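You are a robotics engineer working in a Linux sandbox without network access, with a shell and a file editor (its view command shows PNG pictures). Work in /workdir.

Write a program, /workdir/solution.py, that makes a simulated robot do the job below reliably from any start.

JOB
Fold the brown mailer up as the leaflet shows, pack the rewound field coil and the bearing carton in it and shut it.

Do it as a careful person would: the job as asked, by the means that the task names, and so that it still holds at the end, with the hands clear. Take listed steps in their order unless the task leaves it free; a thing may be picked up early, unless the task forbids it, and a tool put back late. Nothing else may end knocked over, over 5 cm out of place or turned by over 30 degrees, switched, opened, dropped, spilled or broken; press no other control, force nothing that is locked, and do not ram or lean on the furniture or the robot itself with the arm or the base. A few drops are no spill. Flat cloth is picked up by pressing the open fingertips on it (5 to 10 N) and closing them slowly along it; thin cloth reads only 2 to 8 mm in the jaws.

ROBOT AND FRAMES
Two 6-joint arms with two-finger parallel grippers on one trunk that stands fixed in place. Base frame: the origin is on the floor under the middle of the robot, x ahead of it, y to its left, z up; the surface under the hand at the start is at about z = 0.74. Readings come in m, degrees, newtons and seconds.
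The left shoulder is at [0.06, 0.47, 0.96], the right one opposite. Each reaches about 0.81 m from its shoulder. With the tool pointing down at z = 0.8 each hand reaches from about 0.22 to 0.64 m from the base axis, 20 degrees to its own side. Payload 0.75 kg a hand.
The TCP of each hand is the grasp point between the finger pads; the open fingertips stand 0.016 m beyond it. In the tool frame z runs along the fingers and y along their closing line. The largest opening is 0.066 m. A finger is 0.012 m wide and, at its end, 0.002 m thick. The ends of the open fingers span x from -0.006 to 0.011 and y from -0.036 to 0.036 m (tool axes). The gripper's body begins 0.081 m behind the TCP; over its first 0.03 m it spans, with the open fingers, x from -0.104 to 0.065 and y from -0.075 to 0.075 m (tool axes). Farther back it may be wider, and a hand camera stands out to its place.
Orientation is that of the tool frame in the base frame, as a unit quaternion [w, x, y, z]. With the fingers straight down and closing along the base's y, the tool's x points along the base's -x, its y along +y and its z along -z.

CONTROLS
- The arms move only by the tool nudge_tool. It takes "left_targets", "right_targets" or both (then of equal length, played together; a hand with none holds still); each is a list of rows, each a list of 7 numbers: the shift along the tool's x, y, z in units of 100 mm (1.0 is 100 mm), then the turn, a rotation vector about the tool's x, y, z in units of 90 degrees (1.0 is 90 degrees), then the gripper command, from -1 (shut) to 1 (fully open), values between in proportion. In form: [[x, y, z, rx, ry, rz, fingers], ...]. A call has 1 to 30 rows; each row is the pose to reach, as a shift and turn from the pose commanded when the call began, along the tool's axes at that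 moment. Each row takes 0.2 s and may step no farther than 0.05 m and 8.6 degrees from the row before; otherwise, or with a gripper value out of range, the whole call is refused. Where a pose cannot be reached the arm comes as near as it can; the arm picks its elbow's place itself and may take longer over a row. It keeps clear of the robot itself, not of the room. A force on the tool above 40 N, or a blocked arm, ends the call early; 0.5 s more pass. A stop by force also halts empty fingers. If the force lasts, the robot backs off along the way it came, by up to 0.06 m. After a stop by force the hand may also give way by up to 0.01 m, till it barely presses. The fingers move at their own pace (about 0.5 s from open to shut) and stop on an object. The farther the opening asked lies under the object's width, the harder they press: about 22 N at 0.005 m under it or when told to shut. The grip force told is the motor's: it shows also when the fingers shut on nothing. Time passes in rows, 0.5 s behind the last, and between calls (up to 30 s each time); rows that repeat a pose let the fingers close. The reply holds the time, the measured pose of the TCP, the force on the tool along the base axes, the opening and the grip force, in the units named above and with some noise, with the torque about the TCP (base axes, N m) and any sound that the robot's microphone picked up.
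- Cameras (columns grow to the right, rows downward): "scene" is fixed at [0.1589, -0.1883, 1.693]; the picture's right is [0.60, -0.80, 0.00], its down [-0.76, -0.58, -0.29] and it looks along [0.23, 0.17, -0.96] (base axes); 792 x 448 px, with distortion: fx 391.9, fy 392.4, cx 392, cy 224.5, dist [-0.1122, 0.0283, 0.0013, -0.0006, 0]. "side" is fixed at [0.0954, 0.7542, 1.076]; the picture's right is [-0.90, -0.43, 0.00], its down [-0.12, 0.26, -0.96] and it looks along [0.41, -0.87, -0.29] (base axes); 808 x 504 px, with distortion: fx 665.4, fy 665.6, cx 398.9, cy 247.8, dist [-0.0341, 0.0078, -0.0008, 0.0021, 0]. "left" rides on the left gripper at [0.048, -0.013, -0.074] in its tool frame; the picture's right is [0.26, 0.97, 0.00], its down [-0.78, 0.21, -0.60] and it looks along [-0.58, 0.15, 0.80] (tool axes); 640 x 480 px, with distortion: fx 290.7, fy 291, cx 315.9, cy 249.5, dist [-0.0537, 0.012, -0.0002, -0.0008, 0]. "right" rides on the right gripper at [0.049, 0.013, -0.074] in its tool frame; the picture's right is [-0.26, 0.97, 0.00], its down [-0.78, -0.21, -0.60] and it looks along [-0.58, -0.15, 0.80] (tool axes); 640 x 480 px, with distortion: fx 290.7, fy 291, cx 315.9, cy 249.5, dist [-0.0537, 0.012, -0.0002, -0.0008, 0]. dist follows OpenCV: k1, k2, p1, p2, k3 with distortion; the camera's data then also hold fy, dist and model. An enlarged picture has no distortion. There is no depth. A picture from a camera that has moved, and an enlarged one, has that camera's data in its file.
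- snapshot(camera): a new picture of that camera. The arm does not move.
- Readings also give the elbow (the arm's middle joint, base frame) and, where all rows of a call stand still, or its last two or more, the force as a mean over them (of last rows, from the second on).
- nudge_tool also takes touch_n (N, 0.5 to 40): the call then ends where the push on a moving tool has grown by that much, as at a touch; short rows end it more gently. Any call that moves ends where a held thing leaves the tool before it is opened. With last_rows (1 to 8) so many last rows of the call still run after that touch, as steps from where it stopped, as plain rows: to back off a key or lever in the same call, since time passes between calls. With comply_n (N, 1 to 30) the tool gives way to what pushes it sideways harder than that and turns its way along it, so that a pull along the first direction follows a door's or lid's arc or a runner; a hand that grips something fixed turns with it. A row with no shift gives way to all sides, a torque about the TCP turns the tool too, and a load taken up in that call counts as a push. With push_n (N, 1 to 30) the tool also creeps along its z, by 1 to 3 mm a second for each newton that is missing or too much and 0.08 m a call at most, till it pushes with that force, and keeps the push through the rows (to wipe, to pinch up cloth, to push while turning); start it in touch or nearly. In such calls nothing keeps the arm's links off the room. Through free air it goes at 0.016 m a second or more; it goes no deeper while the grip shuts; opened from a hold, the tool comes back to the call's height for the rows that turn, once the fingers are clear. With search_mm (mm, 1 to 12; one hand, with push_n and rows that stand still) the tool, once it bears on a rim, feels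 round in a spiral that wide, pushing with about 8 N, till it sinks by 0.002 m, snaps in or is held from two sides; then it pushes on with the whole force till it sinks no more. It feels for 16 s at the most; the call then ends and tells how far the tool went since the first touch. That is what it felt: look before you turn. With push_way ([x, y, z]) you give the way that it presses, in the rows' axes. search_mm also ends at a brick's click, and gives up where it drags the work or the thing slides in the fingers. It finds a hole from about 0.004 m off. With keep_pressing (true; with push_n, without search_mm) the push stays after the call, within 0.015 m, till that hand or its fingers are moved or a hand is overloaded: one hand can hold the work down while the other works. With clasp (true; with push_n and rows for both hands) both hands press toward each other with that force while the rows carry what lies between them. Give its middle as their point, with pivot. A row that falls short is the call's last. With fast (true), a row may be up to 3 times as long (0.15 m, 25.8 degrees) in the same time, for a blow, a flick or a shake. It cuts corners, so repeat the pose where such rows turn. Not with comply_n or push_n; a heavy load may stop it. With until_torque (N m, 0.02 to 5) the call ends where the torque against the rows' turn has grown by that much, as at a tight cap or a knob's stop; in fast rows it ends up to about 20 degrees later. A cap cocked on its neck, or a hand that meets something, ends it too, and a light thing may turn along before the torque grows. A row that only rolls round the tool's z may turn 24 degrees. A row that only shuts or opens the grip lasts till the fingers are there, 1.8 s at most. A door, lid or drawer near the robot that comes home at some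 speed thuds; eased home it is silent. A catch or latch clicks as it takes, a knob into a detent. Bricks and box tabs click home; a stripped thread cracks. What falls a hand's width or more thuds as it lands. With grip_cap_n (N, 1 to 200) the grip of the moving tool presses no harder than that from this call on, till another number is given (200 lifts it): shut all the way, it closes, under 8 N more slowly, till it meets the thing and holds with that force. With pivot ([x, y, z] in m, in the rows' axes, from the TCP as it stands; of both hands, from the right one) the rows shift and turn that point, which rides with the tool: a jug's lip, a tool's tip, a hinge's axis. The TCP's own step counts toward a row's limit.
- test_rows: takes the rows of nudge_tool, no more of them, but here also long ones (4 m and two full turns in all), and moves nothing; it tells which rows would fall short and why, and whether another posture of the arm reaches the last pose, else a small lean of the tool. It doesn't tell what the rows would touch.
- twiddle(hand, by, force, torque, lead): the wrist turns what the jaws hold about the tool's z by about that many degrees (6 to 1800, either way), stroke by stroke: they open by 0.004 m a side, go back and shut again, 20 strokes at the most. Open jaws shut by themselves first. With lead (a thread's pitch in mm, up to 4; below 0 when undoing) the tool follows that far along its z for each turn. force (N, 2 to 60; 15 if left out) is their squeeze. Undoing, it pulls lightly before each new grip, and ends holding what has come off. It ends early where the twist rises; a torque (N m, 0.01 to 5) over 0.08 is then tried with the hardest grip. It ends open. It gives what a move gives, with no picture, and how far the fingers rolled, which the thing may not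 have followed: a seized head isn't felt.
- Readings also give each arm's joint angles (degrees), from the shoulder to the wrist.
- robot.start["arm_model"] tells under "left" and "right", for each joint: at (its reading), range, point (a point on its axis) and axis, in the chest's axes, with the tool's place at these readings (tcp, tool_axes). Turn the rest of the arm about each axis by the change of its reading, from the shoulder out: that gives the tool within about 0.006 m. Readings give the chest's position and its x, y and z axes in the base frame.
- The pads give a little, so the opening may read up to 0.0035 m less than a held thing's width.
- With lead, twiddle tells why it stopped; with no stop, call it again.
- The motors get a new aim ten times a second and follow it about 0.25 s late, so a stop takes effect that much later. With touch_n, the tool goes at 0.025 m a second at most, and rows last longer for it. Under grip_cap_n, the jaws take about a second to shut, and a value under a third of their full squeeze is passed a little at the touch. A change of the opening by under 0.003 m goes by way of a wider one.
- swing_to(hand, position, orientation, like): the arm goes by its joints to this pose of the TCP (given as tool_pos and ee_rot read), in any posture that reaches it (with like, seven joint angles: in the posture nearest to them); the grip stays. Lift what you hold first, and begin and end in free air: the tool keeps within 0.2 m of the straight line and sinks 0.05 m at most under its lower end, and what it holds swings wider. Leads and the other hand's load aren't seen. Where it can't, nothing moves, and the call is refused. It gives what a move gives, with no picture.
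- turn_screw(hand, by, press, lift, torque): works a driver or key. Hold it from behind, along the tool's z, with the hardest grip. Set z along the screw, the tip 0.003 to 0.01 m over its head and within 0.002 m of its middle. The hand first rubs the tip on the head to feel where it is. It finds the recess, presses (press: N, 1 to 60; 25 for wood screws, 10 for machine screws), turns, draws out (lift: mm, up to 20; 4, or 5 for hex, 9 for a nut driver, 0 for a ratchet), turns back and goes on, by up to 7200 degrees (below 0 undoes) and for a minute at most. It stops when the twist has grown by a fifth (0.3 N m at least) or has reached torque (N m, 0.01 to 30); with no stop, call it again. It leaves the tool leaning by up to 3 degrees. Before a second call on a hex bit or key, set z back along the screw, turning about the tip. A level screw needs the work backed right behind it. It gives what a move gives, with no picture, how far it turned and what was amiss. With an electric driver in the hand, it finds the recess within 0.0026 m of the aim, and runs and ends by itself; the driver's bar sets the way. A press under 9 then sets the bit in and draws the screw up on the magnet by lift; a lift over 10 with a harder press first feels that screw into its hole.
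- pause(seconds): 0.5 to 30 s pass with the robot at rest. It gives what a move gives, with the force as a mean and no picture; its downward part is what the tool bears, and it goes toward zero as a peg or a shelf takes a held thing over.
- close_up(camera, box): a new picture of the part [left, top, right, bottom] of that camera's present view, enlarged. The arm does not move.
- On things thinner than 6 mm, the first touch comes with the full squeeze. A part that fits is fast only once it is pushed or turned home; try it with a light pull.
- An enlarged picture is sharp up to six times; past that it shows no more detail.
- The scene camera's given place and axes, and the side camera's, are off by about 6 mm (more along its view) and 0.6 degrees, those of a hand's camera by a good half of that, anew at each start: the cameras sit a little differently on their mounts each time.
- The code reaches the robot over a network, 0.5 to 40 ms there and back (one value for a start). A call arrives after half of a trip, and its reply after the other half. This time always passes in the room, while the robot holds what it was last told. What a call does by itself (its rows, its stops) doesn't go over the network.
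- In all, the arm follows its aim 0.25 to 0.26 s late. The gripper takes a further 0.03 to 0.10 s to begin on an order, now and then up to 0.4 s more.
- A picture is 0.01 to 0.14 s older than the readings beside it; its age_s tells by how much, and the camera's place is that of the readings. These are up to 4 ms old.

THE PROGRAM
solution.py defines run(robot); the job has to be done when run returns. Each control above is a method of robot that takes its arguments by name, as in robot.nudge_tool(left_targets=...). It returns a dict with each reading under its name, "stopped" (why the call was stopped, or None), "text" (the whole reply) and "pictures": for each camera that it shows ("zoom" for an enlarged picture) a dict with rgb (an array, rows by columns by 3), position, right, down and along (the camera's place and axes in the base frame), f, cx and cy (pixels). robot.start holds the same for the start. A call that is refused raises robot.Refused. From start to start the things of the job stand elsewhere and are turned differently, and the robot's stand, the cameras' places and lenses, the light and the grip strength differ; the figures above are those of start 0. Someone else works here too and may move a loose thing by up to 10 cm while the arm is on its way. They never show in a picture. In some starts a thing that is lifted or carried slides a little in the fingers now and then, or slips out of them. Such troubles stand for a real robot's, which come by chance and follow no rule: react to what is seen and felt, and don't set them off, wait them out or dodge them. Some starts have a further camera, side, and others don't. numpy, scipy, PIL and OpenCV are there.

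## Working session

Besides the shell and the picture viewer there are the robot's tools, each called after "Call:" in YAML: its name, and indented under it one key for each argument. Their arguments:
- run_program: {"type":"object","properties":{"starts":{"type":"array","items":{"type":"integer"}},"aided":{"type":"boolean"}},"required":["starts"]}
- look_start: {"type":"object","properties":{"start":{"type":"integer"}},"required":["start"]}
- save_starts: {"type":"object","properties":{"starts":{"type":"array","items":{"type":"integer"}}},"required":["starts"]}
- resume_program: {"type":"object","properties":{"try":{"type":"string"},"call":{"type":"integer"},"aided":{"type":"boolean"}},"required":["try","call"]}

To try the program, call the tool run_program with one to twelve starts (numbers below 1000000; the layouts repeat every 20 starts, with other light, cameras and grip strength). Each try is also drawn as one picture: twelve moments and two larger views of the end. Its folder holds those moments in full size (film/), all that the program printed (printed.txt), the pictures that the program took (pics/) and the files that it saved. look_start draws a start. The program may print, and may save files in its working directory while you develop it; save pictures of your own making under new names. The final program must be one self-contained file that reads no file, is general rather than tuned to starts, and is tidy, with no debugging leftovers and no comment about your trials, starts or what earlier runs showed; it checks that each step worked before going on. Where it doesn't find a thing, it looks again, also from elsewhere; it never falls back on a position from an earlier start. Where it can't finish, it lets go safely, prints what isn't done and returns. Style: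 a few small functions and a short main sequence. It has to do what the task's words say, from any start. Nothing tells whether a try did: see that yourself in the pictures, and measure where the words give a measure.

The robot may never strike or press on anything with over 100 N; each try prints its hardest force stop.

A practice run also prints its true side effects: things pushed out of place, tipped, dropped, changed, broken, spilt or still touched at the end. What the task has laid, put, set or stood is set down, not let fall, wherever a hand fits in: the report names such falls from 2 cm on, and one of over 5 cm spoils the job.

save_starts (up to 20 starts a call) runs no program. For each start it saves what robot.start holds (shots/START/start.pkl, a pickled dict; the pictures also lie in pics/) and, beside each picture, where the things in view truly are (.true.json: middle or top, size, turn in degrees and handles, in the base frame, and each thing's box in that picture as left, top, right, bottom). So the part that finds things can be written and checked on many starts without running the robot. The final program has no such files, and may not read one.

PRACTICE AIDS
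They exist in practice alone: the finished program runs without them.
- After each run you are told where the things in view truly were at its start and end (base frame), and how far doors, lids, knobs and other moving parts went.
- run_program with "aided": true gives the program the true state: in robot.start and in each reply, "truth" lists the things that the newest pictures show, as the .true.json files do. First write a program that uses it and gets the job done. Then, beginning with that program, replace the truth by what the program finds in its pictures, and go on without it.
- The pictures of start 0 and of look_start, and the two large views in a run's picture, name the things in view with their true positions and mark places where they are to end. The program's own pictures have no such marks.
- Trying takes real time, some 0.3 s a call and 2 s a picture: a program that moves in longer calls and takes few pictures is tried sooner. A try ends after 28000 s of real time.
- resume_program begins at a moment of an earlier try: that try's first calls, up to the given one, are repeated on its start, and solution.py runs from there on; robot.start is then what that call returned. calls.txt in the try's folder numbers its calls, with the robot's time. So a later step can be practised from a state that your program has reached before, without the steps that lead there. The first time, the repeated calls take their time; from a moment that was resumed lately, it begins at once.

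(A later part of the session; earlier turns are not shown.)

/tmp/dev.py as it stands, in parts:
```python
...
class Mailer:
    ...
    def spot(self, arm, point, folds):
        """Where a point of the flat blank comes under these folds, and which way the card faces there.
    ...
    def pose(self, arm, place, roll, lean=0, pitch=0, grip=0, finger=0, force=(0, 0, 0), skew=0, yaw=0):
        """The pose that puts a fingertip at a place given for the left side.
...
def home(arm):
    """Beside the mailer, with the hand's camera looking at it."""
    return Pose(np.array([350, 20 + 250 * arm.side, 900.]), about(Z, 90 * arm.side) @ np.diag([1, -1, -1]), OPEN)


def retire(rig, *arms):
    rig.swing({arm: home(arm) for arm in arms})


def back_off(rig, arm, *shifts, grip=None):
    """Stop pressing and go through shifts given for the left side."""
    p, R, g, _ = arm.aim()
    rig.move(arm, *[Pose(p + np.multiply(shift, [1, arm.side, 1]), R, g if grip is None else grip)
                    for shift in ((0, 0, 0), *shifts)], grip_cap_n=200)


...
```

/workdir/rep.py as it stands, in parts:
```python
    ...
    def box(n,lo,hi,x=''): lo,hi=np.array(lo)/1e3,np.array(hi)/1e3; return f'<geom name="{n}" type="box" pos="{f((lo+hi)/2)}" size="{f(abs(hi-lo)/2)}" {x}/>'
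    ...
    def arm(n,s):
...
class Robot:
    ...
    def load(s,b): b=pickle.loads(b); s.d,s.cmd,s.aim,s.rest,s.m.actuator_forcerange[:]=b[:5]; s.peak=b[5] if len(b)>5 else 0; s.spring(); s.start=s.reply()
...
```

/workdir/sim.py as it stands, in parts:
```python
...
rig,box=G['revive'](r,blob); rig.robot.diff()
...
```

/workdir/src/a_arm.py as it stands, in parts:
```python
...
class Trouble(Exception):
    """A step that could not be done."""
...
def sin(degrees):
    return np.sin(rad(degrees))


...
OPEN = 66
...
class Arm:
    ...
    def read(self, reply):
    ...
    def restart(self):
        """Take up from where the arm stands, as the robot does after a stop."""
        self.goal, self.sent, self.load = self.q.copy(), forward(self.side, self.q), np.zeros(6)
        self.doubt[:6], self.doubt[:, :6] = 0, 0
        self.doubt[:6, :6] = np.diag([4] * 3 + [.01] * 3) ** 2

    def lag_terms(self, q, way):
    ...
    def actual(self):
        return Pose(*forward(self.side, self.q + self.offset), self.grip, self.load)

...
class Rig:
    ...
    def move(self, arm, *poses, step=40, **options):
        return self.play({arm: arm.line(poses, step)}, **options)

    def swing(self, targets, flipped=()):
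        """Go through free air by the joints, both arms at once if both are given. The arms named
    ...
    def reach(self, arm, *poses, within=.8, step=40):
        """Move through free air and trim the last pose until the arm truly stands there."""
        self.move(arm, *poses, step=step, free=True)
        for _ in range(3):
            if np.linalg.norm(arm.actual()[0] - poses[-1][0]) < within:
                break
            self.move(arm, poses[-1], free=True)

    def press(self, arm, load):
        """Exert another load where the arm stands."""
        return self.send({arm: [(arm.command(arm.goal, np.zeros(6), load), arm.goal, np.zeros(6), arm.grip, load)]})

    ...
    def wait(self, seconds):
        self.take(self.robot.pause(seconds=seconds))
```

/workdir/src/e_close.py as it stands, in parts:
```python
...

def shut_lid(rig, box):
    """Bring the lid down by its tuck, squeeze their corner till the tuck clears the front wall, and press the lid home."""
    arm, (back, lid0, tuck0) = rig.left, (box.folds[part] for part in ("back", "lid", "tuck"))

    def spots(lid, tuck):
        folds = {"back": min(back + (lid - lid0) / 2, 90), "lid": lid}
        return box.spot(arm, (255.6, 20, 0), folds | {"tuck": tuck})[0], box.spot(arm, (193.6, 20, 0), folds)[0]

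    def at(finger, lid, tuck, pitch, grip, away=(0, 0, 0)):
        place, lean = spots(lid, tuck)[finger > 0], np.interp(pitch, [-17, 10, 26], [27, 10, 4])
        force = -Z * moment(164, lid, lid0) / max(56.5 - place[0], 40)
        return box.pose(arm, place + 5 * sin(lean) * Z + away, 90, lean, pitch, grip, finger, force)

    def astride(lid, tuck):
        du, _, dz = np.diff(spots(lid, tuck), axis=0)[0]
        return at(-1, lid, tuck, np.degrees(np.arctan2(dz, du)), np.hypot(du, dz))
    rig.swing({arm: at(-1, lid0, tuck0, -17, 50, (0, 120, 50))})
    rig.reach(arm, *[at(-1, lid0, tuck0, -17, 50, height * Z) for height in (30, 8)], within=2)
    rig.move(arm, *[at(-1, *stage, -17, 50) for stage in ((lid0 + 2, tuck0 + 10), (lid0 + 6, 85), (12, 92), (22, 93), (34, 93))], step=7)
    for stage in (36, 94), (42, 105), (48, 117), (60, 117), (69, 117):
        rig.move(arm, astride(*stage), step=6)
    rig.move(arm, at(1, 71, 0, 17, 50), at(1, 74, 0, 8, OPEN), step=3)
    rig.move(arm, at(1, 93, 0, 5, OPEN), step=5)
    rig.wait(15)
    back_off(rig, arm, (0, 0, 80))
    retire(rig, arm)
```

View /workdir/runs/043_start0/film.png

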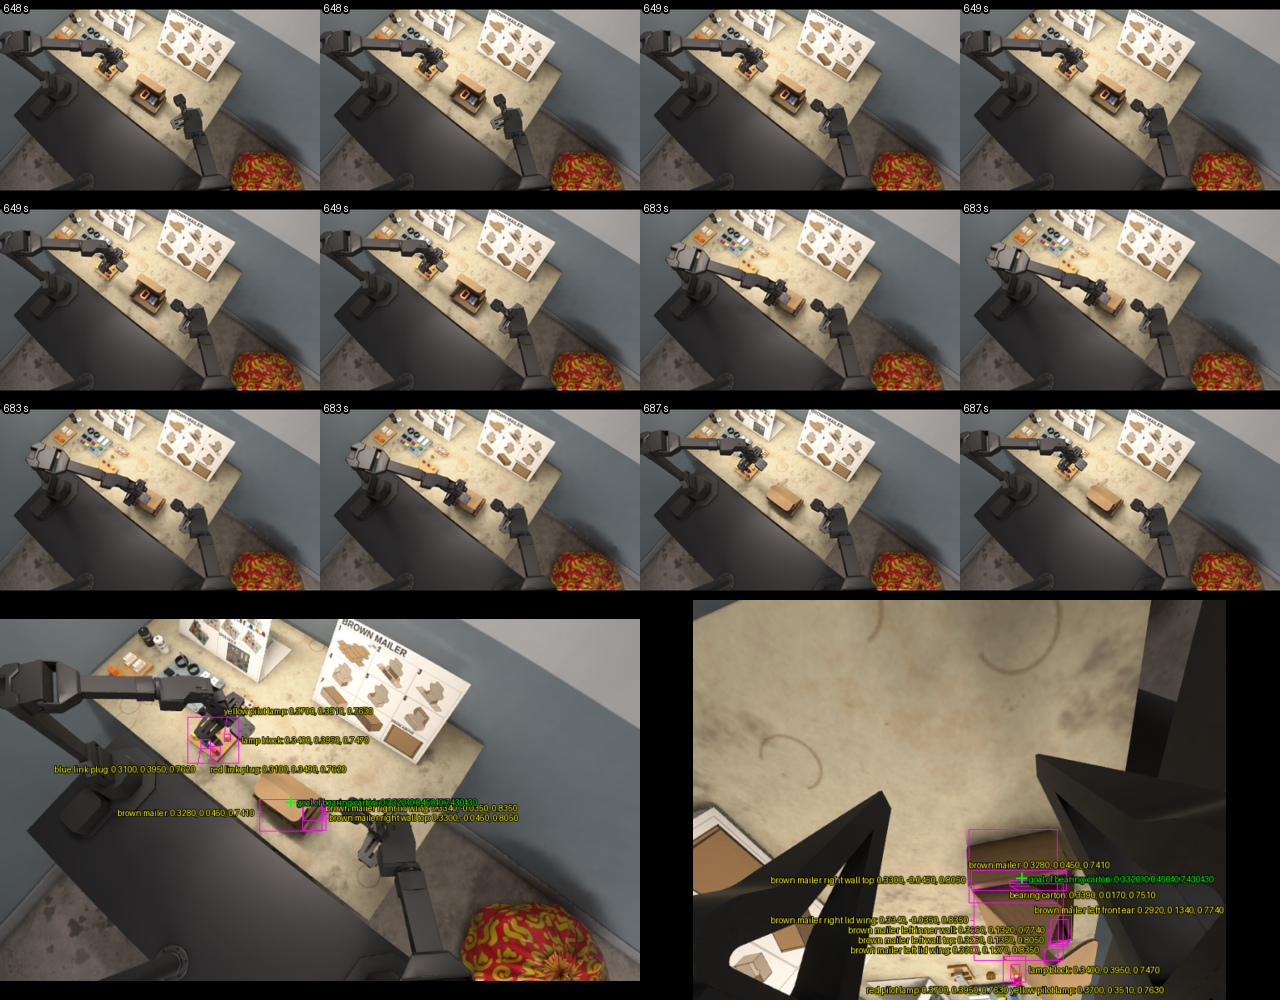

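```bash
cd /workdir; cat runs/043_start0/printed.txt | head -40; tail -25 runs/043_start0/calls.txt; cat sim.py | head -80; wc -l rep.py
```

```text
inferred {'front': 86, 'back': 88, 'right outer': 90}
353 t651 L6 tip(68,141,234.4) e(-1.5,1.4,-1.0) op50.2 | L=-1 T=57 rfe=90 rbe=90 ro=90 ri=90 at=(351,40,0,h2,t0)
354 t653 L6 tip(70,21,193.8) e(0.8,0.8,0.4) op50.2 | B=90
355 t657 L16 tip(5,24,137.1) e(7.3,4.4,2.3) op51.0 | F=86 B=91 L=23 T=106 li=97
STOP 356 stopped in row 1 (left hand): the held thing left the tool; the commanded pose is now the measured one []
356 t658 L1 tip(2,24,136.8) e(9.4,4.7,3.6) op44.3 | L=25 T=112 at=(348,40,0,h3,t0)
357 t660 L4 tip(-6,21,132.4) e(6.0,1.2,8.6) op38.6 | L=27 T=122 at=(343,39,0,h4,t0)
STOP 358 stopped in row 2 (left hand): the held thing left the tool; the commanded pose is now the measured one []
358 t660 L2 tip(-9,19,127.7) e(7.9,0.4,13.0) op39.9 | L=28 T=125 at=(340,37,0,h4,t0)
359 t663 L6 tip(-19,18,109.6) e(4.5,-1.7,11.5) op37.7 | L=39 T=135 at=(337,38,0,h4,t0)
360 t665 L3 tip(-25,18,96.4) e(3.3,-2.1,11.6) op33.7 | L=51 T=141 at=(336,38,0,h5,t0)
361 t666 L6 tip(-38,18,95.2) e(8.4,-1.5,12.4) op65.8 | T=105 at=(333,38,0,h5,t0)
362 t668 L5 tip(-39,13,88.5) e(11.1,-6.3,28.1) op65.8 | F=85 L=60 T=100 at=(335,35,0,h5,t0)
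363 t683 | 
364 t685 L4 tip(-48,20,148.6) e(2.3,0.7,8.2) op65.7 | L=35 T=78 at=(328,41,0,h4,t0)
365 t687 L7 tip(10,233,152.1) e(2.8,1.3,7.4) op65.7 | at=(328,45,0,h1,t0)
== lid 365 lfe=90 lw=91 lo=90 lt=83 li=97 rw=93 rt=89 at=(328,45,0,h1,t0)

341 630.8 s nudge_tool
342 632.4 s nudge_tool
343 633.4 s nudge_tool
344 634.3 s nudge_tool
345 637.1 s nudge_tool
346 637.8 s nudge_tool
347 638.9 s nudge_tool
348 640.9 s nudge_tool
349 647.5 s nudge_tool
350 649.0 s nudge_tool
351 649.1 s snapshot
352 649.1 s snapshot
353 651.0 s nudge_tool
354 652.8 s nudge_tool
355 656.6 s nudge_tool
356 657.5 s nudge_tool
357 659.6 s nudge_tool
358 660.5 s nudge_tool
359 662.9 s nudge_tool
360 664.6 s nudge_tool
361 666.3 s nudge_tool
362 667.9 s nudge_tool
363 683.4 s pause
364 684.7 s nudge_tool
365 686.7 s nudge_tool
"""python3 sim.py first last [k=v ...]: run steps in the replica"""
import sys,glob,pickle,os,numpy as np,cv2,traceback,rep
from mont import mont
src=''.join(open(f).read() for f in sorted(glob.glob('/workdir/src/*.py')) if 'x_main' not in f); open('/tmp/dev.py','w').write(src)
G={}; exec(compile(src,'/tmp/dev.py','exec'),G)
opt=dict((a.split('=')[0],eval(a.split('=')[1])) for a in sys.argv[3:]); film=opt.pop('film',None); views=opt.pop('views',((215,25),)); span=opt.pop('span',.42); tag=opt.pop('tag','a'); G['VERBOSE']=opt.pop('v',1); rng=opt.pop('rng',None); frm=opt.pop('frm',tag); G['OPT']=opt.pop('o',{})
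r=rep.Robot(**opt); r.film=film; r.views=views; r.span=span
names=[n for n,_ in G['STEPS']]; a,b=names.index(sys.argv[1]),names.index(sys.argv[2]); blob=None
fresh=opt.get('set') is not None
if a and not fresh: w,blob=pickle.load(open(f'/workdir/tmp/ck_{frm}_{names[a-1]}.pkl','rb')); r.load(w)
rig,box=G['revive'](r,blob); rig.robot.diff()
if a and fresh: G['warm'](rig,box); r.shots=[]
try:
    for n,f in G['STEPS'][a:b+1]:
        t=r.d.time; r.seen={}; r.near={}; r.q4=180; f(rig,box)
        print(f'== {n} {r.d.time-t:.0f}s q4>{r.q4:.0f}',rig.robot.state(),'\n   ','; '.join(f"{k.replace('left','L').replace('right','R').replace('finger','f')} {v:.1f}" for k,v in r.seen.items() if v>.02),'\n    near:','; '.join(f"{k.replace('left','L').replace('right','R')} {v[0]:.0f}@{v[1]:.0f}" for k,v in r.near.items())); r.shot(n)
        pickle.dump((r.save(),G['dump'](rig,box,n)),open(f'/workdir/tmp/ck_{tag}_{n}.pkl','wb'))
except Exception: traceback.print_exc(limit=-4); print(r.seen); r.shot('fail')
S=r.shots if rng is None else r.shots[slice(*rng)]
if len(S)>12: S=[S[int(i)] for i in np.linspace(0,len(S)-1,12)]
mont(S,'/workdir/tmp/a.png',min(len(S),4),330)
132 rep.py
```

```bash
cd /workdir; cat rep.py; python3 -c "
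import pickle
L=pickle.load(open('runs/043_start0/log.pkl','rb'))
for n,k,kw,r in L:
    if n in (356,): print(r['text'][:1500])
for t in L[-3][3]['truth']:
    if 'lid' in t['name'] or 'tuck' in t['name'] or t['name']=='brown mailer': print(t)
"
```

```text
"""Offline stand-in for the robot, from my own measurements; for checking paths only."""
import mujoco,numpy as np,cv2,sys,pickle,copy
from scipy.spatial.transform import Rotation as Rot
from scipy.spatial import ConvexHull
G={}; exec(open('/workdir/src/a_arm.py').read()+open('/workdir/src/b_box.py').read(),G)
PANELS,forward,inverse=G['PANELS'],G['forward'],G['inverse']
f=lambda a:' '.join(f'{x:.5f}' for x in np.ravel(a))
LONG={'floor':'brown mailer','front':'front wall','back':'back wall','lid':'lid','tuck':'tuck flap','wing':'lid wing','outer':'outer wall','top':'wall top','inner':'inner wall'}
def longname(n):
    if n=='floor': return 'brown mailer'
    w=n.split(' ',1); return 'brown mailer '+(LONG[n] if len(w)==1 else w[0]+' '+LONG.get(w[1],w[1]))
def xml(P):
    A=[]
    def mesh(n,v): A.append(f'<mesh name="{n}" vertex="{f(np.array(v)/1000)}"/>')
    def box(n,lo,hi,x=''): lo,hi=np.array(lo)/1e3,np.array(hi)/1e3; return f'<geom name="{n}" type="box" pos="{f((lo+hi)/2)}" size="{f(abs(hi-lo)/2)}" {x}/>'
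    def panel(n):
        par,pt,ax,o=PANELS[n]; o=np.array(o,float); x=f'class="card" conaffinity="9"'; x1='class="card"'
        if n=='floor':
            g=box(n,[-56.5,-84.4,0],[56.5,84.4,3],x)
            for s in (1,-1):
                g+=box(f'floor{s}',[-56.5,s*89,0],[56.5,s*93.3,3],x1)
                for a,b in ((-56.5,-41.7),(-17.8,17.8),(41.7,56.5)): g+=box(f'floor{s}{a}',[a,s*84.4,0],[b,s*89,3],x1)
            j='<joint type="free" name="floor" armature="1e-4"/>'
        else:
            c=np.r_[pt,1.5]; mesh(n,[(*p,z) for p in o for z in (0,3)]); g=f'<geom name="{n}" type="mesh" mesh="{n}" {x}/>'
            L=np.ptp(o[abs((o-pt)@np.array([abs(ax[1]),abs(ax[0])]))<1e-6]@abs(ax[:2]))/1000; k=P['k']*L
            j=f'<joint name="{n}" pos="{f(c/1000)}" axis="{f(ax)}" stiffness="{k}" damping="{k*0.02}" armature="4e-5" frictionloss="{k*0.014}" solreffriction=".004 1" solimpfriction=".99 .999 .001" range="{P["lim"]} 176" solreflimit=".004 1" solimplimit=".97 .995 .001"/>'
            if n=='front': g=box(n,[-109.5,-90,0],[-56.5,90,3],x)+box('front l',[-119.5,9,0],[-109.5,90,3],x)+box('front r',[-119.5,-90,0],[-109.5,-9,3],x)
            if 'inner' in n:
                s=np.sign(pt[1])
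                for a in (1,-1): g+=box(f'{n} tab{a}',[a*19,s*224.2,0],[a*39,s*226.5,3],x1)
        return f'<body name="{n}">{j}{g}'+''.join(panel(c) for c in PANELS if PANELS[c][0]==n)+'</body>'
    def arm(n,s):
        K=G['STIFFNESS']/1000; db=np.radians([.13,.7,.45,.22,.2,.15]); h=199.8+15.3; out=''
        J=lambda i,ax:f'<joint name="{n}{i}" axis="{ax}" damping="{K[i]*0.09}" armature="{K[i]*0.002}" frictionloss="{K[i]*db[i]}"/><inertial pos="0 0 0.05" mass="0.3" diaginertia=".001 .001 .001"/>'
        g=box(n+'-rail',[-19,-76,h-111],[21,76,h-84],'class="hand"')+box(n+'-cube',[40,-13*s-13,h-100],[65,-13*s+13,h-74],'class="hand"')+box(n+'-motor',[-30,-15,h-150],[20,15,h-111],'class="hand"')+box(n+'-d405',[-104,-22,h-155],[-30,22,h-110],'class="hand"')+box(n+'-wrist',[-30,-30,-25],[30,30,h-150],'class="hand"')
        for k in (1,-1):
            mesh(f'{n}f{k}',[(x,k*y,h-z) for z,xs,ys in ((0,(-2.5,7.5),(0,1.6)),(58,(-23,25),(4,26)),(84,(-16,18),(5,25))) for x in xs for y in ys])
            pads=''.join(f'<geom name="{n}-finger{k} pad{i}" type="sphere" size=".0009" pos="{x/1000} {k*.0005} {(h-z)/1000}" class="hand" friction="{P["mu"]}" contype="{2 if s>0 else 4}" conaffinity="1"/>' for i,(x,z) in enumerate(((-2,1),(7,1),(-3,4),(8,4))))
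            g+=f'<body gravcomp="1"><joint name="{n}g{k}" type="slide" axis="0 {k} 0" range="0 0.033" damping="60" armature="0.3"/><inertial pos="0 0 0.15" mass="0.05" diaginertia="1e-4 1e-4 1e-4"/><geom name="{n}-finger{k}" type="mesh" mesh="{n}f{k}" class="hand" condim="4" friction="{P["mu"]} 0.003" contype="{2 if s>0 else 4}" conaffinity="{5 if s>0 else 3}"/>{pads}</body>'
        g=g.replace('class="hand"/>',f'class="hand" gap="{P["near"]}" contype="{2 if s>0 else 4}" conaffinity="{5 if s>0 else 3}"/>'); B='<body gravcomp="1"'
        fore=f'<geom name="{n}-forearm" type="capsule" fromto="0 0 0 0 0 .26" size=".03" class="hand" contype="{2 if s>0 else 4}" conaffinity="{5 if s>0 else 3}"/>'
        return f'{B} pos=".06 {.47*s} .96">{J(0,"0 0 1")}{B}>{J(1,"0 1 0")}{B} pos=".05955 0 .3">{J(2,"0 1 0")}{fore}{B} pos="0 0 .3">{J(3,"0 0 1")}{B}>{J(4,"0 1 0")}{B}>{J(5,"0 0 1")}{g}'+'</body>'*6
    W=panel('floor')+arm('left',1)+arm('right',-1)+box('table',[P['edge'],-450,700],[900,700,740],'contype="8" conaffinity="6"')+box('slab',[-200,-600,835],[160,600,875])
    W+=f'<geom name="leaflet" type="box" pos="{P["leaf"]/1000+0.065} 0 0.86" size=".002 .2 .135" euler="0 28 0"/>'
    for n,sz,m,p in (('rewound field coil',(31,23,8.5),.02,P['coil']),('bearing carton',(25,25,8.5),.015,P['carton'])):
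        W+=f'<body name="{n}" pos="{p[0]/1000} {p[1]/1000} .7486" euler="0 0 {p[2]}"><freejoint/><geom name="{n}" type="box" size="{f(np.array(sz)/1000)}" mass="{m}" conaffinity="9" rgba=".2 .3 .8 1"/></body>'
    act=''.join(f'<position name="{n}{i}" joint="{n}{i}" kp="{G["STIFFNESS"][i]/1000}"/>' for n in('left','right') for i in range(6))+''.join(f'<position joint="{n}g1" kp="17000" forcerange="-44 44"/>' for n in('left','right'))
    eq=''.join(f'<joint joint1="{n}g1" joint2="{n}g-1" solref=".004 1" solimp=".99 .999 .001"/>' for n in('left','right'))
    return f'''<mujoco><option timestep="0.002" cone="elliptic" impratio="10" integrator="implicitfast" noslip_iterations="{P['noslip']}"><flag multiccd="enable"/></option>
<default><geom friction="{P['mc']}" solref=".004 1" solimp=".97 .995 .001" rgba=".7 .7 .6 1"/><default class="card"><geom density="{P['rho']}" rgba=".8 .6 .4 1"/></default><default class="hand"><geom mass="0" rgba=".3 .3 .3 1"/></default></default>
<asset>{"".join(A)}</asset><worldbody>{W}</worldbody><actuator>{act}</actuator><equality>{eq}</equality>
<contact>{"".join(f'<exclude body1="{s} outer" body2="{s} inner"/>' for s in("left","right"))}</contact></mujoco>'''
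class Robot:
    class Refused(Exception): pass
    def __init__(s,**kw):
        P=s.P=dict(dict(near=.012,k=1.0,band=.09,lim=-90,rho=165,mu=1.1,mc=0.5,noslip=4,x=335,y=30,a=0,edge=170,leaf=660,coil=(470,-260,20),carton=(350,-290,40)),**kw)
        s.m=m=mujoco.MjModel.from_xml_string(xml(P)); s.d=d=mujoco.MjData(m)
        d.qpos[:7]=[P['x']/1000,P['y']/1000,.7401,np.cos(np.radians(P['a']/2)),0,0,np.sin(np.radians(P['a']/2))]
        s.cmd={}; s.jq={}
        for i,(n,sd,p) in enumerate((('left',1,[337,104,1040]),('right',-1,[368,-263,975]))):
            s.cmd[n]=(np.array(p,float),np.diag([-1.,1,-1])); q=inverse(sd,*s.cmd[n],np.eye(6)[4]*999); s.jq[n]=[m.joint(f'{n}{k}').qposadr[0] for k in range(6)]
            d.qpos[s.jq[n]]=q; d.ctrl[6*i:6*i+6]=q; d.ctrl[12+i]=.033
            for k in (1,-1): d.joint(f'{n}g{k}').qpos=.033
        s.aim=d.ctrl.copy(); s.hq=[m.joint(n).qposadr[0] for n in PANELS if n!='floor']; s.rest=np.zeros(len(s.hq)); s.seen={}; s.near={}; s.shots=[]; s.q4=180; s.film=None
        for n,v in P.get('set',{}).items():
            for i,k in enumerate([k for k in PANELS if k!='floor']):
                if k.endswith(n): d.joint(k).qpos=s.rest[i]=np.radians(v)
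        s.spring()
        s.step(.1); s.start=s.reply()
    def spring(s):
        m=s.m; j=[m.joint(n).id for n in PANELS if n!='floor']; band=s.P['band']*np.maximum(s.rest,0)
        if not hasattr(s,'k0'): s.k0=m.jnt_stiffness[j].copy()
        s.peak=np.maximum(getattr(s,'peak',0),np.maximum(s.d.qpos[s.hq],np.radians(13)+s.rest/.668)); m.jnt_stiffness[j]=s.k0*.92/np.maximum(np.radians(13),np.radians(7.4)+.43*s.peak)
        m.qpos_spring[s.hq]=s.rest-band; m.dof_frictionloss[m.jnt_dofadr[j]]=m.jnt_stiffness[j]*(band+.014)
    def step(s,T,to=None):
        m,d=s.m,s.d; a0=s.aim.copy(); n=int(round(T/.02))
        for k in range(n):
            if to is not None: s.aim=a0+(to-a0)*(k+1)/n; s.aim[12:]=to[12:]
            d.ctrl[:12]+=(s.aim[:12]-d.ctrl[:12])*.2; d.ctrl[12:]+=np.clip(s.aim[12:]-d.ctrl[12:],-.0014,.0014)
            mujoco.mj_step(m,d,10); th=d.qpos[s.hq]; y=np.radians(13); r=s.rest
            r=np.maximum(r,.57*(th-y)); t=.668*(th-y); r=np.where(t>r,r+(t-r)*.02/8,r)
            el=y+.75*abs(r); r=np.where(r-th>np.where(th<r*.5,y,y+.3*abs(r)),r-.02*np.maximum(r-th-y,0),r)
            s.rest=r; s.spring()
            for c in range(d.ncon if k%3==2 else 0):
                g=[m.geom(i).name for i in d.contact[c].geom]
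                if any('-' in x and x[:2] in('le','ri') and 'tab' not in x[-6:] for x in g) or 'leaflet' in g:
                    F=np.zeros(6); mujoco.mj_contactForce(m,d,c,F); key=' / '.join(sorted(x.split(' pad')[0] if x[:5]!='floor' else 'floor' for x in g)); s.seen[key]=max(s.seen.get(key,0),F[0])
                    if any(w in key for w in('rail','cube','motor','d405','wrist')) and d.contact[c].dist*1000<s.near.get(key,(99,))[0]: s.near[key]=(d.contact[c].dist*1000,d.time)
        s.q4=min(s.q4,*abs(np.degrees(d.ctrl[[4,10]])))
    def reply(s):
        d=s.d; r=dict(stopped=None,t=round(d.time,1),pictures={})
        for n,sd in (('left',1),('right',-1)):
            q=d.qpos[s.jq[n]]; p,R=forward(sd,q)
            r.update({n+'_tool_pos':p/1000,n+'_ee_rot':np.roll(Rot.from_matrix(R).as_quat(),1),n+'_joint angles':np.insert(np.degrees(q)*[-sd,1,1,-sd,1,-sd],2,0),n+'_opening':2*d.joint(n+'g1').qpos[0],n+'_contact_force':[0,0,0],n+'_grip_force':0})
        T=[]
        for n,(par,pt,ax,o) in PANELS.items():
            b=d.body(n); R=b.xmat.reshape(3,3); o=np.array(o); T.append(dict(name=longname(n),centre=b.xpos+R@np.r_[(o.min(0)+o.max(0))/2,1.5]/1000,yaw=np.degrees(np.arctan2(R[1,0],R[0,0]))-90,tilt=np.degrees(np.arccos(min(1,R[2,2]))),now=0 if n=='floor' else np.degrees(d.joint(n).qpos[0])))
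        for n in ('rewound field coil','bearing carton'):
            b=d.body(n); T.append(dict(name=n,centre=b.xpos.copy(),yaw=np.degrees(np.arctan2(b.xmat[3],b.xmat[0]))))
        r['truth']=T; return r
    def nudge_tool(s,left_targets=None,right_targets=None,grip_cap_n=None,**kw):
        base=dict(s.cmd); rows=dict(left=left_targets,right=right_targets)
        for k in range(len(left_targets or right_targets)):
            to=s.aim.copy()
            for i,(n,sd) in enumerate((('left',1),('right',-1))):
                if not rows[n]: continue
                r=np.array(rows[n][k]); p,R=base[n]; new=(p+R@r[:3]*100,R@Rot.from_rotvec(r[3:6]*np.pi/2).as_matrix()); e=G['gap'](new,s.cmd[n])
                if np.linalg.norm(e[:3])>50 or np.linalg.norm(e[3:])>np.radians(8.6): raise s.Refused('step')
                s.cmd[n]=new; to[6*i:6*i+6]=inverse(sd,*new,s.aim[6*i:6*i+6]); to[12+i]=(r[6]+1)*.0165-(.0012 if r[6]<-.99 else 0)
                if grip_cap_n: s.m.actuator_forcerange[12+i]=[-2*min(22,grip_cap_n),44]
            s.step(.2,to)
            if s.film is not None and k%s.film==0: s.shot()
        s.step(.5); return s.reply()
    def pause(s,seconds): s.step(seconds); return s.reply()
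    def snapshot(s,camera): return dict(s.reply(),pictures={camera:None})
    def save(s): return pickle.dumps((s.d,s.cmd,s.aim,s.rest,s.m.actuator_forcerange.copy(),s.peak))
    def load(s,b): b=pickle.loads(b); s.d,s.cmd,s.aim,s.rest,s.m.actuator_forcerange[:]=b[:5]; s.peak=b[5] if len(b)>5 else 0; s.spring(); s.start=s.reply()
    def shot(s,tag='',views=((200,25),),size=420,span=.42):
        m,d=s.m,s.d; ims=[]; c=d.body('floor').xpos+[0,0,.08]
        for az,el in getattr(s,'views',views):
            V=(G['about'](G['Z'],az)@G['about'](G['Y'],-el))[:,[1,2,0]]; im=np.full((size,size,3),235,'u1'); zb=np.full((size,size),-9.)
                if m.geom(g).name in('table','slab','leaflet') or m.geom_type[g] in(2,3): continue
                v=m.mesh_vert[m.mesh_vertadr[m.geom_dataid[g]]:][:m.mesh_vertnum[m.geom_dataid[g]]] if m.geom_type[g]==7 else np.array([(a,b,e) for a in(-1,1) for b in(-1,1) for e in(-1,1)])*m.geom_size[g]
                v=(v@d.geom_xmat[g].reshape(3,3).T+d.geom_xpos[g]-c)@V*size/getattr(s,'span',span)*[1,-1,1]+[size/2,size/2,0]; H=ConvexHull(v)
                for t,e in zip(H.simplices,H.equations):
                    if e[2]<.02: continue
                    I=np.round(v[t,:2]).astype('i4'); lo=np.clip(I.min(0),0,size-1); hi=np.clip(I.max(0),0,size-1); k=np.zeros((hi-lo+1)[::-1],'u1'); cv2.fillConvexPoly(k,I-lo,1); y,x=np.nonzero(k); y=y+lo[1]; x=x+lo[0]; z=np.clip(-(e[0]*x+e[1]*y+e[3])/e[2],v[t,2].min(),v[t,2].max())/1000; ok=z>zb[y,x]
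                    zb[y[ok],x[ok]]=z[ok]; im[y[ok],x[ok]]=m.geom_rgba[g,2::-1]*255*(.62+.38*(e[:3]@[.45,-.75,.48]))
            cv2.putText(im,f'{d.time:.1f} {tag}',(4,14),0,.45,(0,0,160),1); ims.append(im)
        s.shots+=ims
t: 657.5
left_tool_pos: [0.3606, 0.0717, 0.8976]
left_ee_rot: [0.078, 0.61, 0.741, -0.271]
left_contact_force: [-4.4, 3.9, 1.1]
left_torque: [-0.06, -0.25, 0.11]
left_opening: 0.0443
left_grip_force: 2.4
left_joint angles: [41.1, 26.7, 0.0, 90.2, 37.3, 58.2, -56.7]
left_elbow: [0.2022, 0.3442, 1.2011]
right_tool_pos: [0.3517, -0.2304, 0.9029]
right_ee_rot: [0.0, -0.692, 0.722, -0.004]
right_contact_force: [-0.8, 0.3, -0.3]
right_torque: [0.11, 0.01, -0.05]
right_opening: 0.0657
right_grip_force: 0.1
right_joint angles: [39.6, 10.4, 0.0, 107.7, -0.5, 61.8, -47.8]
right_elbow: [0.146, -0.3968, 1.2434]
left joints allow a turn about the tool's z of: [110.0, -230.0]
chest position: [-0.0001, 0.0001, 0.9599]
chest axes: [[1.0, 0.0, 0.0], [0.0, 1.0, 0.0], [0.0, 0.0, 1.0]]
stopped in row 1 (left hand): the held thing left the tool; the commanded pose is now the measured one
{'name': 'brown mailer', 'centre': [0.335, 0.035, 0.741], 'size': [0.186, 0.113, 0.003], 'yaw': -85.0, 'tilt': 0, 'foot_top_z': [0.74, 0.743]}
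{'name': 'brown mailer tuck flap', 'centre': [0.286, 0.03, 0.831], 'handles': [[0.279, 0.03, 0.812]], 'moves': 'turns', 'axis': [0.09, -1.0, 0.0], 'pivot': [0.295, 0.031, 0.858], 'now': 100.2, 'shut_open': [90.0, 0.0]}
{'name': 'brown mailer lid', 'centre': [0.342, 0.035, 0.831], 'moves': 'turns', 'axis': [0.09, -1.0, 0.0], 'pivot': [0.39, 0.04, 0.804], 'now': 59.8, 'shut_open': [90.0, 0.0]}
{'name': 'brown mailer left lid wing', 'centre': [0.324, 0.116, 0.811], 'handles': [[0.303, 0.113, 0.797]], 'moves': 'turns', 'axis': [-0.87, -0.08, 0.49], 'pivot': [0.337, 0.117, 0.83], 'now': 91.0, 'shut_open': [90.0, 0.0]}
{'name': 'brown mailer right lid wing', 'centre': [0.338, -0.046, 0.811], 'handles': [[0.317, -0.047, 0.797]], 'moves': 'turns', 'axis': [0.87, 0.08, -0.49], 'pivot': [0.351, -0.046, 0.83], 'now': 93.2, 'shut_open': [90.0, 0.0]}
```

```bash
cd /workdir; cp src/e_close.py tmp/e_close_v2.bak
python3 - <<'E'
s=open('rep.py').read()
s=s.replace("k=P['k']*L\n","k=P['k']*L*(P['klid'] if n=='lid' else 1)\n").replace("dict(near=.012,","dict(klid=1,near=.012,")
open('rep.py','w').write(s)
s=open('src/a_arm.py').read()
s=s.replace('''    def press(self, arm, load):''','''    def steer(self, arm, *poses, step=6, most=14):
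        """Move against the card's springs, and add to the command till the hand is as low as it should be."""
        added = 0
        for _ in range(6):
            if self.move(arm, *poses, step=step):
                high = (arm.actual().place - poses[-1].place)[2]
                if abs(high) < 1.5:
                    return
                added += high
                if added > most:
                    break
                arm.shift(high * Z)
            poses = poses[-1:]
        raise Trouble(f"something is in the {arm.name} hand's way")

    def press(self, arm, load):''')
s=s.replace('''        self.doubt[:6], self.doubt[:, :6] = 0, 0
        self.doubt[:6, :6] = np.diag([4] * 3 + [.01] * 3) ** 2
''','''        self.shift(np.zeros(3))

    def shift(self, miss):
        """Put a miss down to the remembered command, which is in doubt from then on."""
        self.sent = self.sent[0] + miss, self.sent[1]
        self.doubt[:6], self.doubt[:, :6] = 0, 0
        self.doubt[:6, :6] = np.diag([4] * 3 + [.01] * 3) ** 2
''')
open('src/a_arm.py','w').write(s)
s=open('src/e_close.py').read()
s=s[:s.index('def shut_lid')]+'''def shut_lid(rig, box):
    """Bring the lid down by its tuck, squeeze their corner till the tuck clears the front wall, and press the lid home."""
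    arm, (back, lid0, tuck0) = rig.left, (box.folds[part] for part in ("back", "lid", "tuck"))

    def spots(lid, tuck, radius=27):
        folds = {"back": min(back + (lid - lid0) / 2, 90), "lid": lid}
        return box.spot(arm, (228.6 + radius, 20, 0), folds | {"tuck": tuck})[0], box.spot(arm, (184, 20, 0), folds)[0]

    def at(finger, place, pitch, grip, force=(0, 0, -2)):
        lean = np.interp(pitch, [-17, 10, 26], [27, 10, 4])
        return box.pose(arm, place + 5 * sin(lean) * Z, 90, lean, pitch, grip, finger, force)

    def on_corner(lid, tuck, away=(0, 0, 0), force=(0, 0, 0)):
        return at(-1, spots(lid, tuck, 11)[0] + away, -17, OPEN, force)

    def astride(lid, tuck):
        front, rear = spots(lid, tuck)
        du, _, dz = rear - front
        return at(1, rear, np.degrees(np.arctan2(dz, du)), np.hypot(du, dz))
    rig.swing({arm: on_corner(lid0, tuck0, (0, 120, 50))})
    rig.reach(arm, *[on_corner(lid0, tuck0, height * Z) for height in (30, 8)], within=2)
    rig.move(arm, on_corner(lid0, tuck0, force=(0, 0, -3)), step=4)
    rig.move(arm, *[on_corner(lid, 75, force=(-1.2, 0, -4)) for lid in (lid0 + 4, 14)], step=7)
    for lid in 24, 34, 44:
        rig.steer(arm, on_corner(lid, 78, force=(-.6, 0, -3.5)))
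    rig.steer(arm, at(1, spots(47, 0)[1], -30, OPEN, (-1, 0, -3)))
    rig.steer(arm, at(1, spots(50, 0)[1], -25, OPEN, (-1, 0, -3)))
    for stage in (50, 70), (50, 88), (50, 104), (51, 118), (60, 118), (69, 118):
        rig.steer(arm, astride(*stage))
    rig.steer(arm, at(1, spots(71, 0)[1], 12, 55), at(1, spots(74, 0)[1], 5, OPEN), step=3)
    rig.steer(arm, at(1, spots(83, 0)[1], 5, OPEN), step=4)
    rig.move(arm, at(1, spots(91, 0)[1], 5, OPEN, (0, 0, -6)), step=4)
    rig.wait(15)
    back_off(rig, arm, (0, 0, 8))
    back_off(rig, arm, (0, 0, 80))
    retire(rig, arm)
'''
open('src/e_close.py','w').write(s)
E
python3 sim.py lid lid views='((90,5),)' film=3 span=.36 2>&1 | tail -50 | cut -c1-200;  python3 sim.py lid lid klid=2.5 tag='"b"' frm='"a"' views='((90,5),)' film=3 span=.36 2>&1 | tail -50| cut -c1-200
```

```text
93 t178 L6 tip(93,141,223.9) e(0.5,0.9,-0.0) op66.0 | 
94 t180 L6 tip(91,18,189.6) e(-1.6,-2.0,7.6) op66.0 | 
95 t181 L2 tip(92,20,180.8) e(0.1,0.3,-1.2) op66.0 | 
96 t182 L2 tip(94,22,173.1) e(1.7,2.4,-0.9) op66.1 | B=85 T=60
97 t184 L7 tip(49,22,163.7) e(-1.4,1.9,-1.1) op66.2 | B=91 L=14 T=72 at=(362,32,0,h-7,t0)
98 t185 L4 tip(30,22,154.3) e(-2.7,1.8,-1.7) op66.2 | L=25 T=73 at=(362,31,0,h-7,t0)
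99 t186 L1 tip(30,22,154.6) e(-2.5,1.7,-1.4) op66.2 | 
100 t187 L4 tip(12,22,141.1) e(-4.0,1.6,-3.7) op66.2 | L=36 at=(362,31,0,h-8,t0)
101 t188 L1 tip(14,22,143.6) e(-2.3,1.5,-1.1) op66.1 | L=35 T=70
102 t189 L4 tip(-1,22,129.1) e(-2.9,2.1,-1.8) op66.1 | L=46 T=66
103 t190 L1 tip(-1,22,130.0) e(-2.8,2.0,-1.0) op66.0 | L=45 T=64
104 t191 L3 tip(-19,23,130.6) e(-0.4,3.1,2.4) op66.1 | L=42 T=60 at=(361,31,7,h-8,t7)
105 t192 L1 tip(-18,23,129.3) e(0.5,3.1,1.0) op66.1 | L=43 at=(361,31,6,h-8,t6)
106 t192 L2 tip(-23,23,121.2) e(-1.2,3.2,-2.1) op66.0 | L=48 T=59 at=(358,32,5,h-7,t4)
107 t193 L1 tip(-23,23,122.2) e(-1.5,2.7,-1.1) op66.0 | T=60
108 t194 L2 tip(-21,23,119.5) e(1.0,2.8,2.6) op61.2 | L=52 at=(357,32,0,h-7,t0)
109 t195 L1 tip(-21,23,118.4) e(0.4,2.9,1.5) op61.3 | L=53
110 t196 L1 tip(-22,23,117.7) e(0.0,3.0,0.8) op61.3 | at=(357,32,0,h-8,t0)
111 t196 L1 tip(-24,19,111.8) e(-4.5,-0.7,-1.4) op55.1 | L=58 T=62 at=(361,28,0,h-7,t0)
112 t197 L1 tip(-23,18,109.9) e(-6.3,-2.5,-0.8) op48.7 | L=60 T=63 at=(367,25,0,h-8,t0)
113 t198 L1 tip(-21,17,107.1) e(-6.8,-3.0,-1.0) op42.4 | L=62 at=(373,24,0,h-8,t0)
114 t199 L3 tip(-25,17,94.9) e(-5.6,-2.7,-1.1) op42.3 | L=69 at=(374,24,0,h-8,t0)
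115 t200 L3 tip(-29,18,82.9) e(-5.1,-2.4,-0.5) op42.2 | L=77
116 t201 L5 tip(-36,20,83.0) e(1.8,0.4,1.0) op66.1 | L=74 T=56 at=(372,25,0,h-9,t0)
117 t202 L3 tip(-38,20,75.5) e(2.3,0.5,3.4) op66.1 | L=80
118 t203 L1 tip(-38,20,72.7) e(1.8,0.4,0.6) op66.0 | L=82 T=52
119 t204 L3 tip(-39,20,68.1) e(2.2,0.4,4.9) op65.8 | L=86 T=30
120 t219 | T=28 lo=89 ri=91 at=(373,24,0,h-9,t0)
121 t220 L2 tip(-38,20,70.7) e(3.1,-0.2,-0.4) op66.1 | L=84 T=44
122 t221 L3 tip(-41,21,147.8) e(0.3,0.5,-3.3) op66.0 | L=51 T=49 at=(368,28,0,h-8,t0)
123 t223 L7 tip(-37,239,143.2) e(-0.1,0.4,-1.5) op66.0 | 
== lid 46s q4>41 F=85 B=91 L=51 T=49 lfe=90 lbe=90 lw=95 lo=89 lt=89 li=90 rfe=90 rbe=90 rw=95 ro=90 rt=89 ri=91 at=(368,28,0,h-8,t0) 
    L-f-1 / tuck 6.9; L-f1 / lid 13.0 
    near: 
93 t178 L6 tip(93,141,223.9) e(0.5,0.9,-0.0) op66.0 | B=85
94 t180 L6 tip(91,18,189.6) e(-1.6,-2.0,7.6) op66.0 | 
95 t181 L2 tip(92,20,180.8) e(0.1,0.3,-1.2) op66.0 | 
96 t182 L2 tip(93,22,173.4) e(1.2,1.9,-0.6) op66.1 | L=0 T=65 at=(362,32,1,h-6,t0)
97 t184 L7 tip(52,22,164.8) e(1.8,2.1,0.0) op66.1 | B=91 L=11 T=79 lo=89 at=(362,32,0,h-6,t0)
98 t185 L4 tip(36,22,157.7) e(3.3,2.4,1.6) op66.1 | L=20 T=80
99 t186 L1 tip(35,22,157.0) e(2.9,2.3,0.9) op66.1 | T=82
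100 t187 L4 tip(17,22,144.0) e(0.5,2.3,-0.9) op66.2 | L=31 T=83 lo=90
101 t188 L4 tip(0,23,127.5) e(-1.6,2.6,-3.6) op66.2 | L=43 at=(362,32,0,h-7,t0)
102 t189 L1 tip(1,23,129.5) e(-0.6,2.7,-1.5) op66.2 | L=42 T=81 at=(362,32,0,h-8,t0)
103 t190 L1 tip(2,23,130.6) e(-0.0,2.6,-0.4) op66.1 | T=80 at=(362,32,0,h-7,t0)
104 t191 L3 tip(-16,24,130.7) e(1.9,3.5,2.3) op66.2 | L=40 T=68 at=(361,32,7,h-8,t7)
105 t192 L1 tip(-16,23,129.8) e(2.5,3.2,1.5) op66.2 | L=41 at=(361,32,7,h-7,t6)
106 t192 L2 tip(-19,24,123.0) e(3.0,3.6,-0.4) op66.2 | L=46 at=(361,32,6,h-7,t5)
107 t193 L2 tip(-18,23,117.7) e(4.1,2.9,0.7) op61.2 | L=52 T=71 at=(360,32,1,h-7,t1)
108 t194 L1 tip(-21,21,113.3) e(-1.9,1.4,0.0) op55.2 | L=55 T=75 at=(361,31,0,h-7,t0)
109 t195 L1 tip(-22,18,111.4) e(-5.7,-2.3,0.6) op48.8 | L=56 T=78 at=(363,27,0,h-7,t0)
110 t196 L1 tip(-23,15,108.7) e(-8.6,-5.0,0.7) op42.6 | L=58 T=80 at=(367,24,0,h-7,t0)
111 t197 L3 tip(-28,15,95.6) e(-8.2,-4.8,-0.4) op42.4 | L=67 ro=89 at=(367,24,0,h-8,t0)
112 t198 L3 tip(-33,16,82.8) e(-9.2,-4.3,-0.5) op42.4 | L=75 T=75 at=(368,25,0,h-8,t0)
113 t199 L5 tip(-35,16,84.6) e(2.3,-3.9,2.6) op66.1 | L=72 T=56 ro=90 at=(369,24,0,h-8,t0)
114 t200 L1 tip(-35,16,84.5) e(2.3,-3.9,2.5) op66.1 | 
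115 t201 L1 tip(-36,16,83.9) e(2.1,-3.9,1.9) op66.1 | 
116 t201 L1 tip(-36,16,83.5) e(1.9,-3.8,1.5) op66.1 | L=73
117 t202 L3 tip(-38,16,72.2) e(1.6,-3.8,0.0) op66.0 | L=82 T=53
118 t204 L3 tip(-39,16,67.9) e(1.9,-3.9,4.7) op65.8 | L=86 T=31
119 t218 | T=30 at=(369,23,0,h-8,t0)
120 t219 L2 tip(-39,15,69.7) e(2.0,-4.8,-1.5) op66.1 | F=86 L=84 T=45
121 t220 L3 tip(-41,21,142.6) e(0.3,0.6,-8.5) op66.0 | B=89 L=49 T=55 at=(366,27,0,h-8,t0)
122 t222 L7 tip(-37,239,138.0) e(-0.1,0.4,-6.7) op66.0 | B=88
== lid 46s q4>40 F=86 B=88 L=49 T=55 lfe=90 lbe=90 lw=95 lo=90 lt=89 li=90 rfe=90 rbe=90 rw=95 ro=90 rt=89 ri=90 at=(366,27,0,h-8,t0) 
    L-f-1 / tuck 7.3; L-f1 / lid 17.0 
    near: 
```

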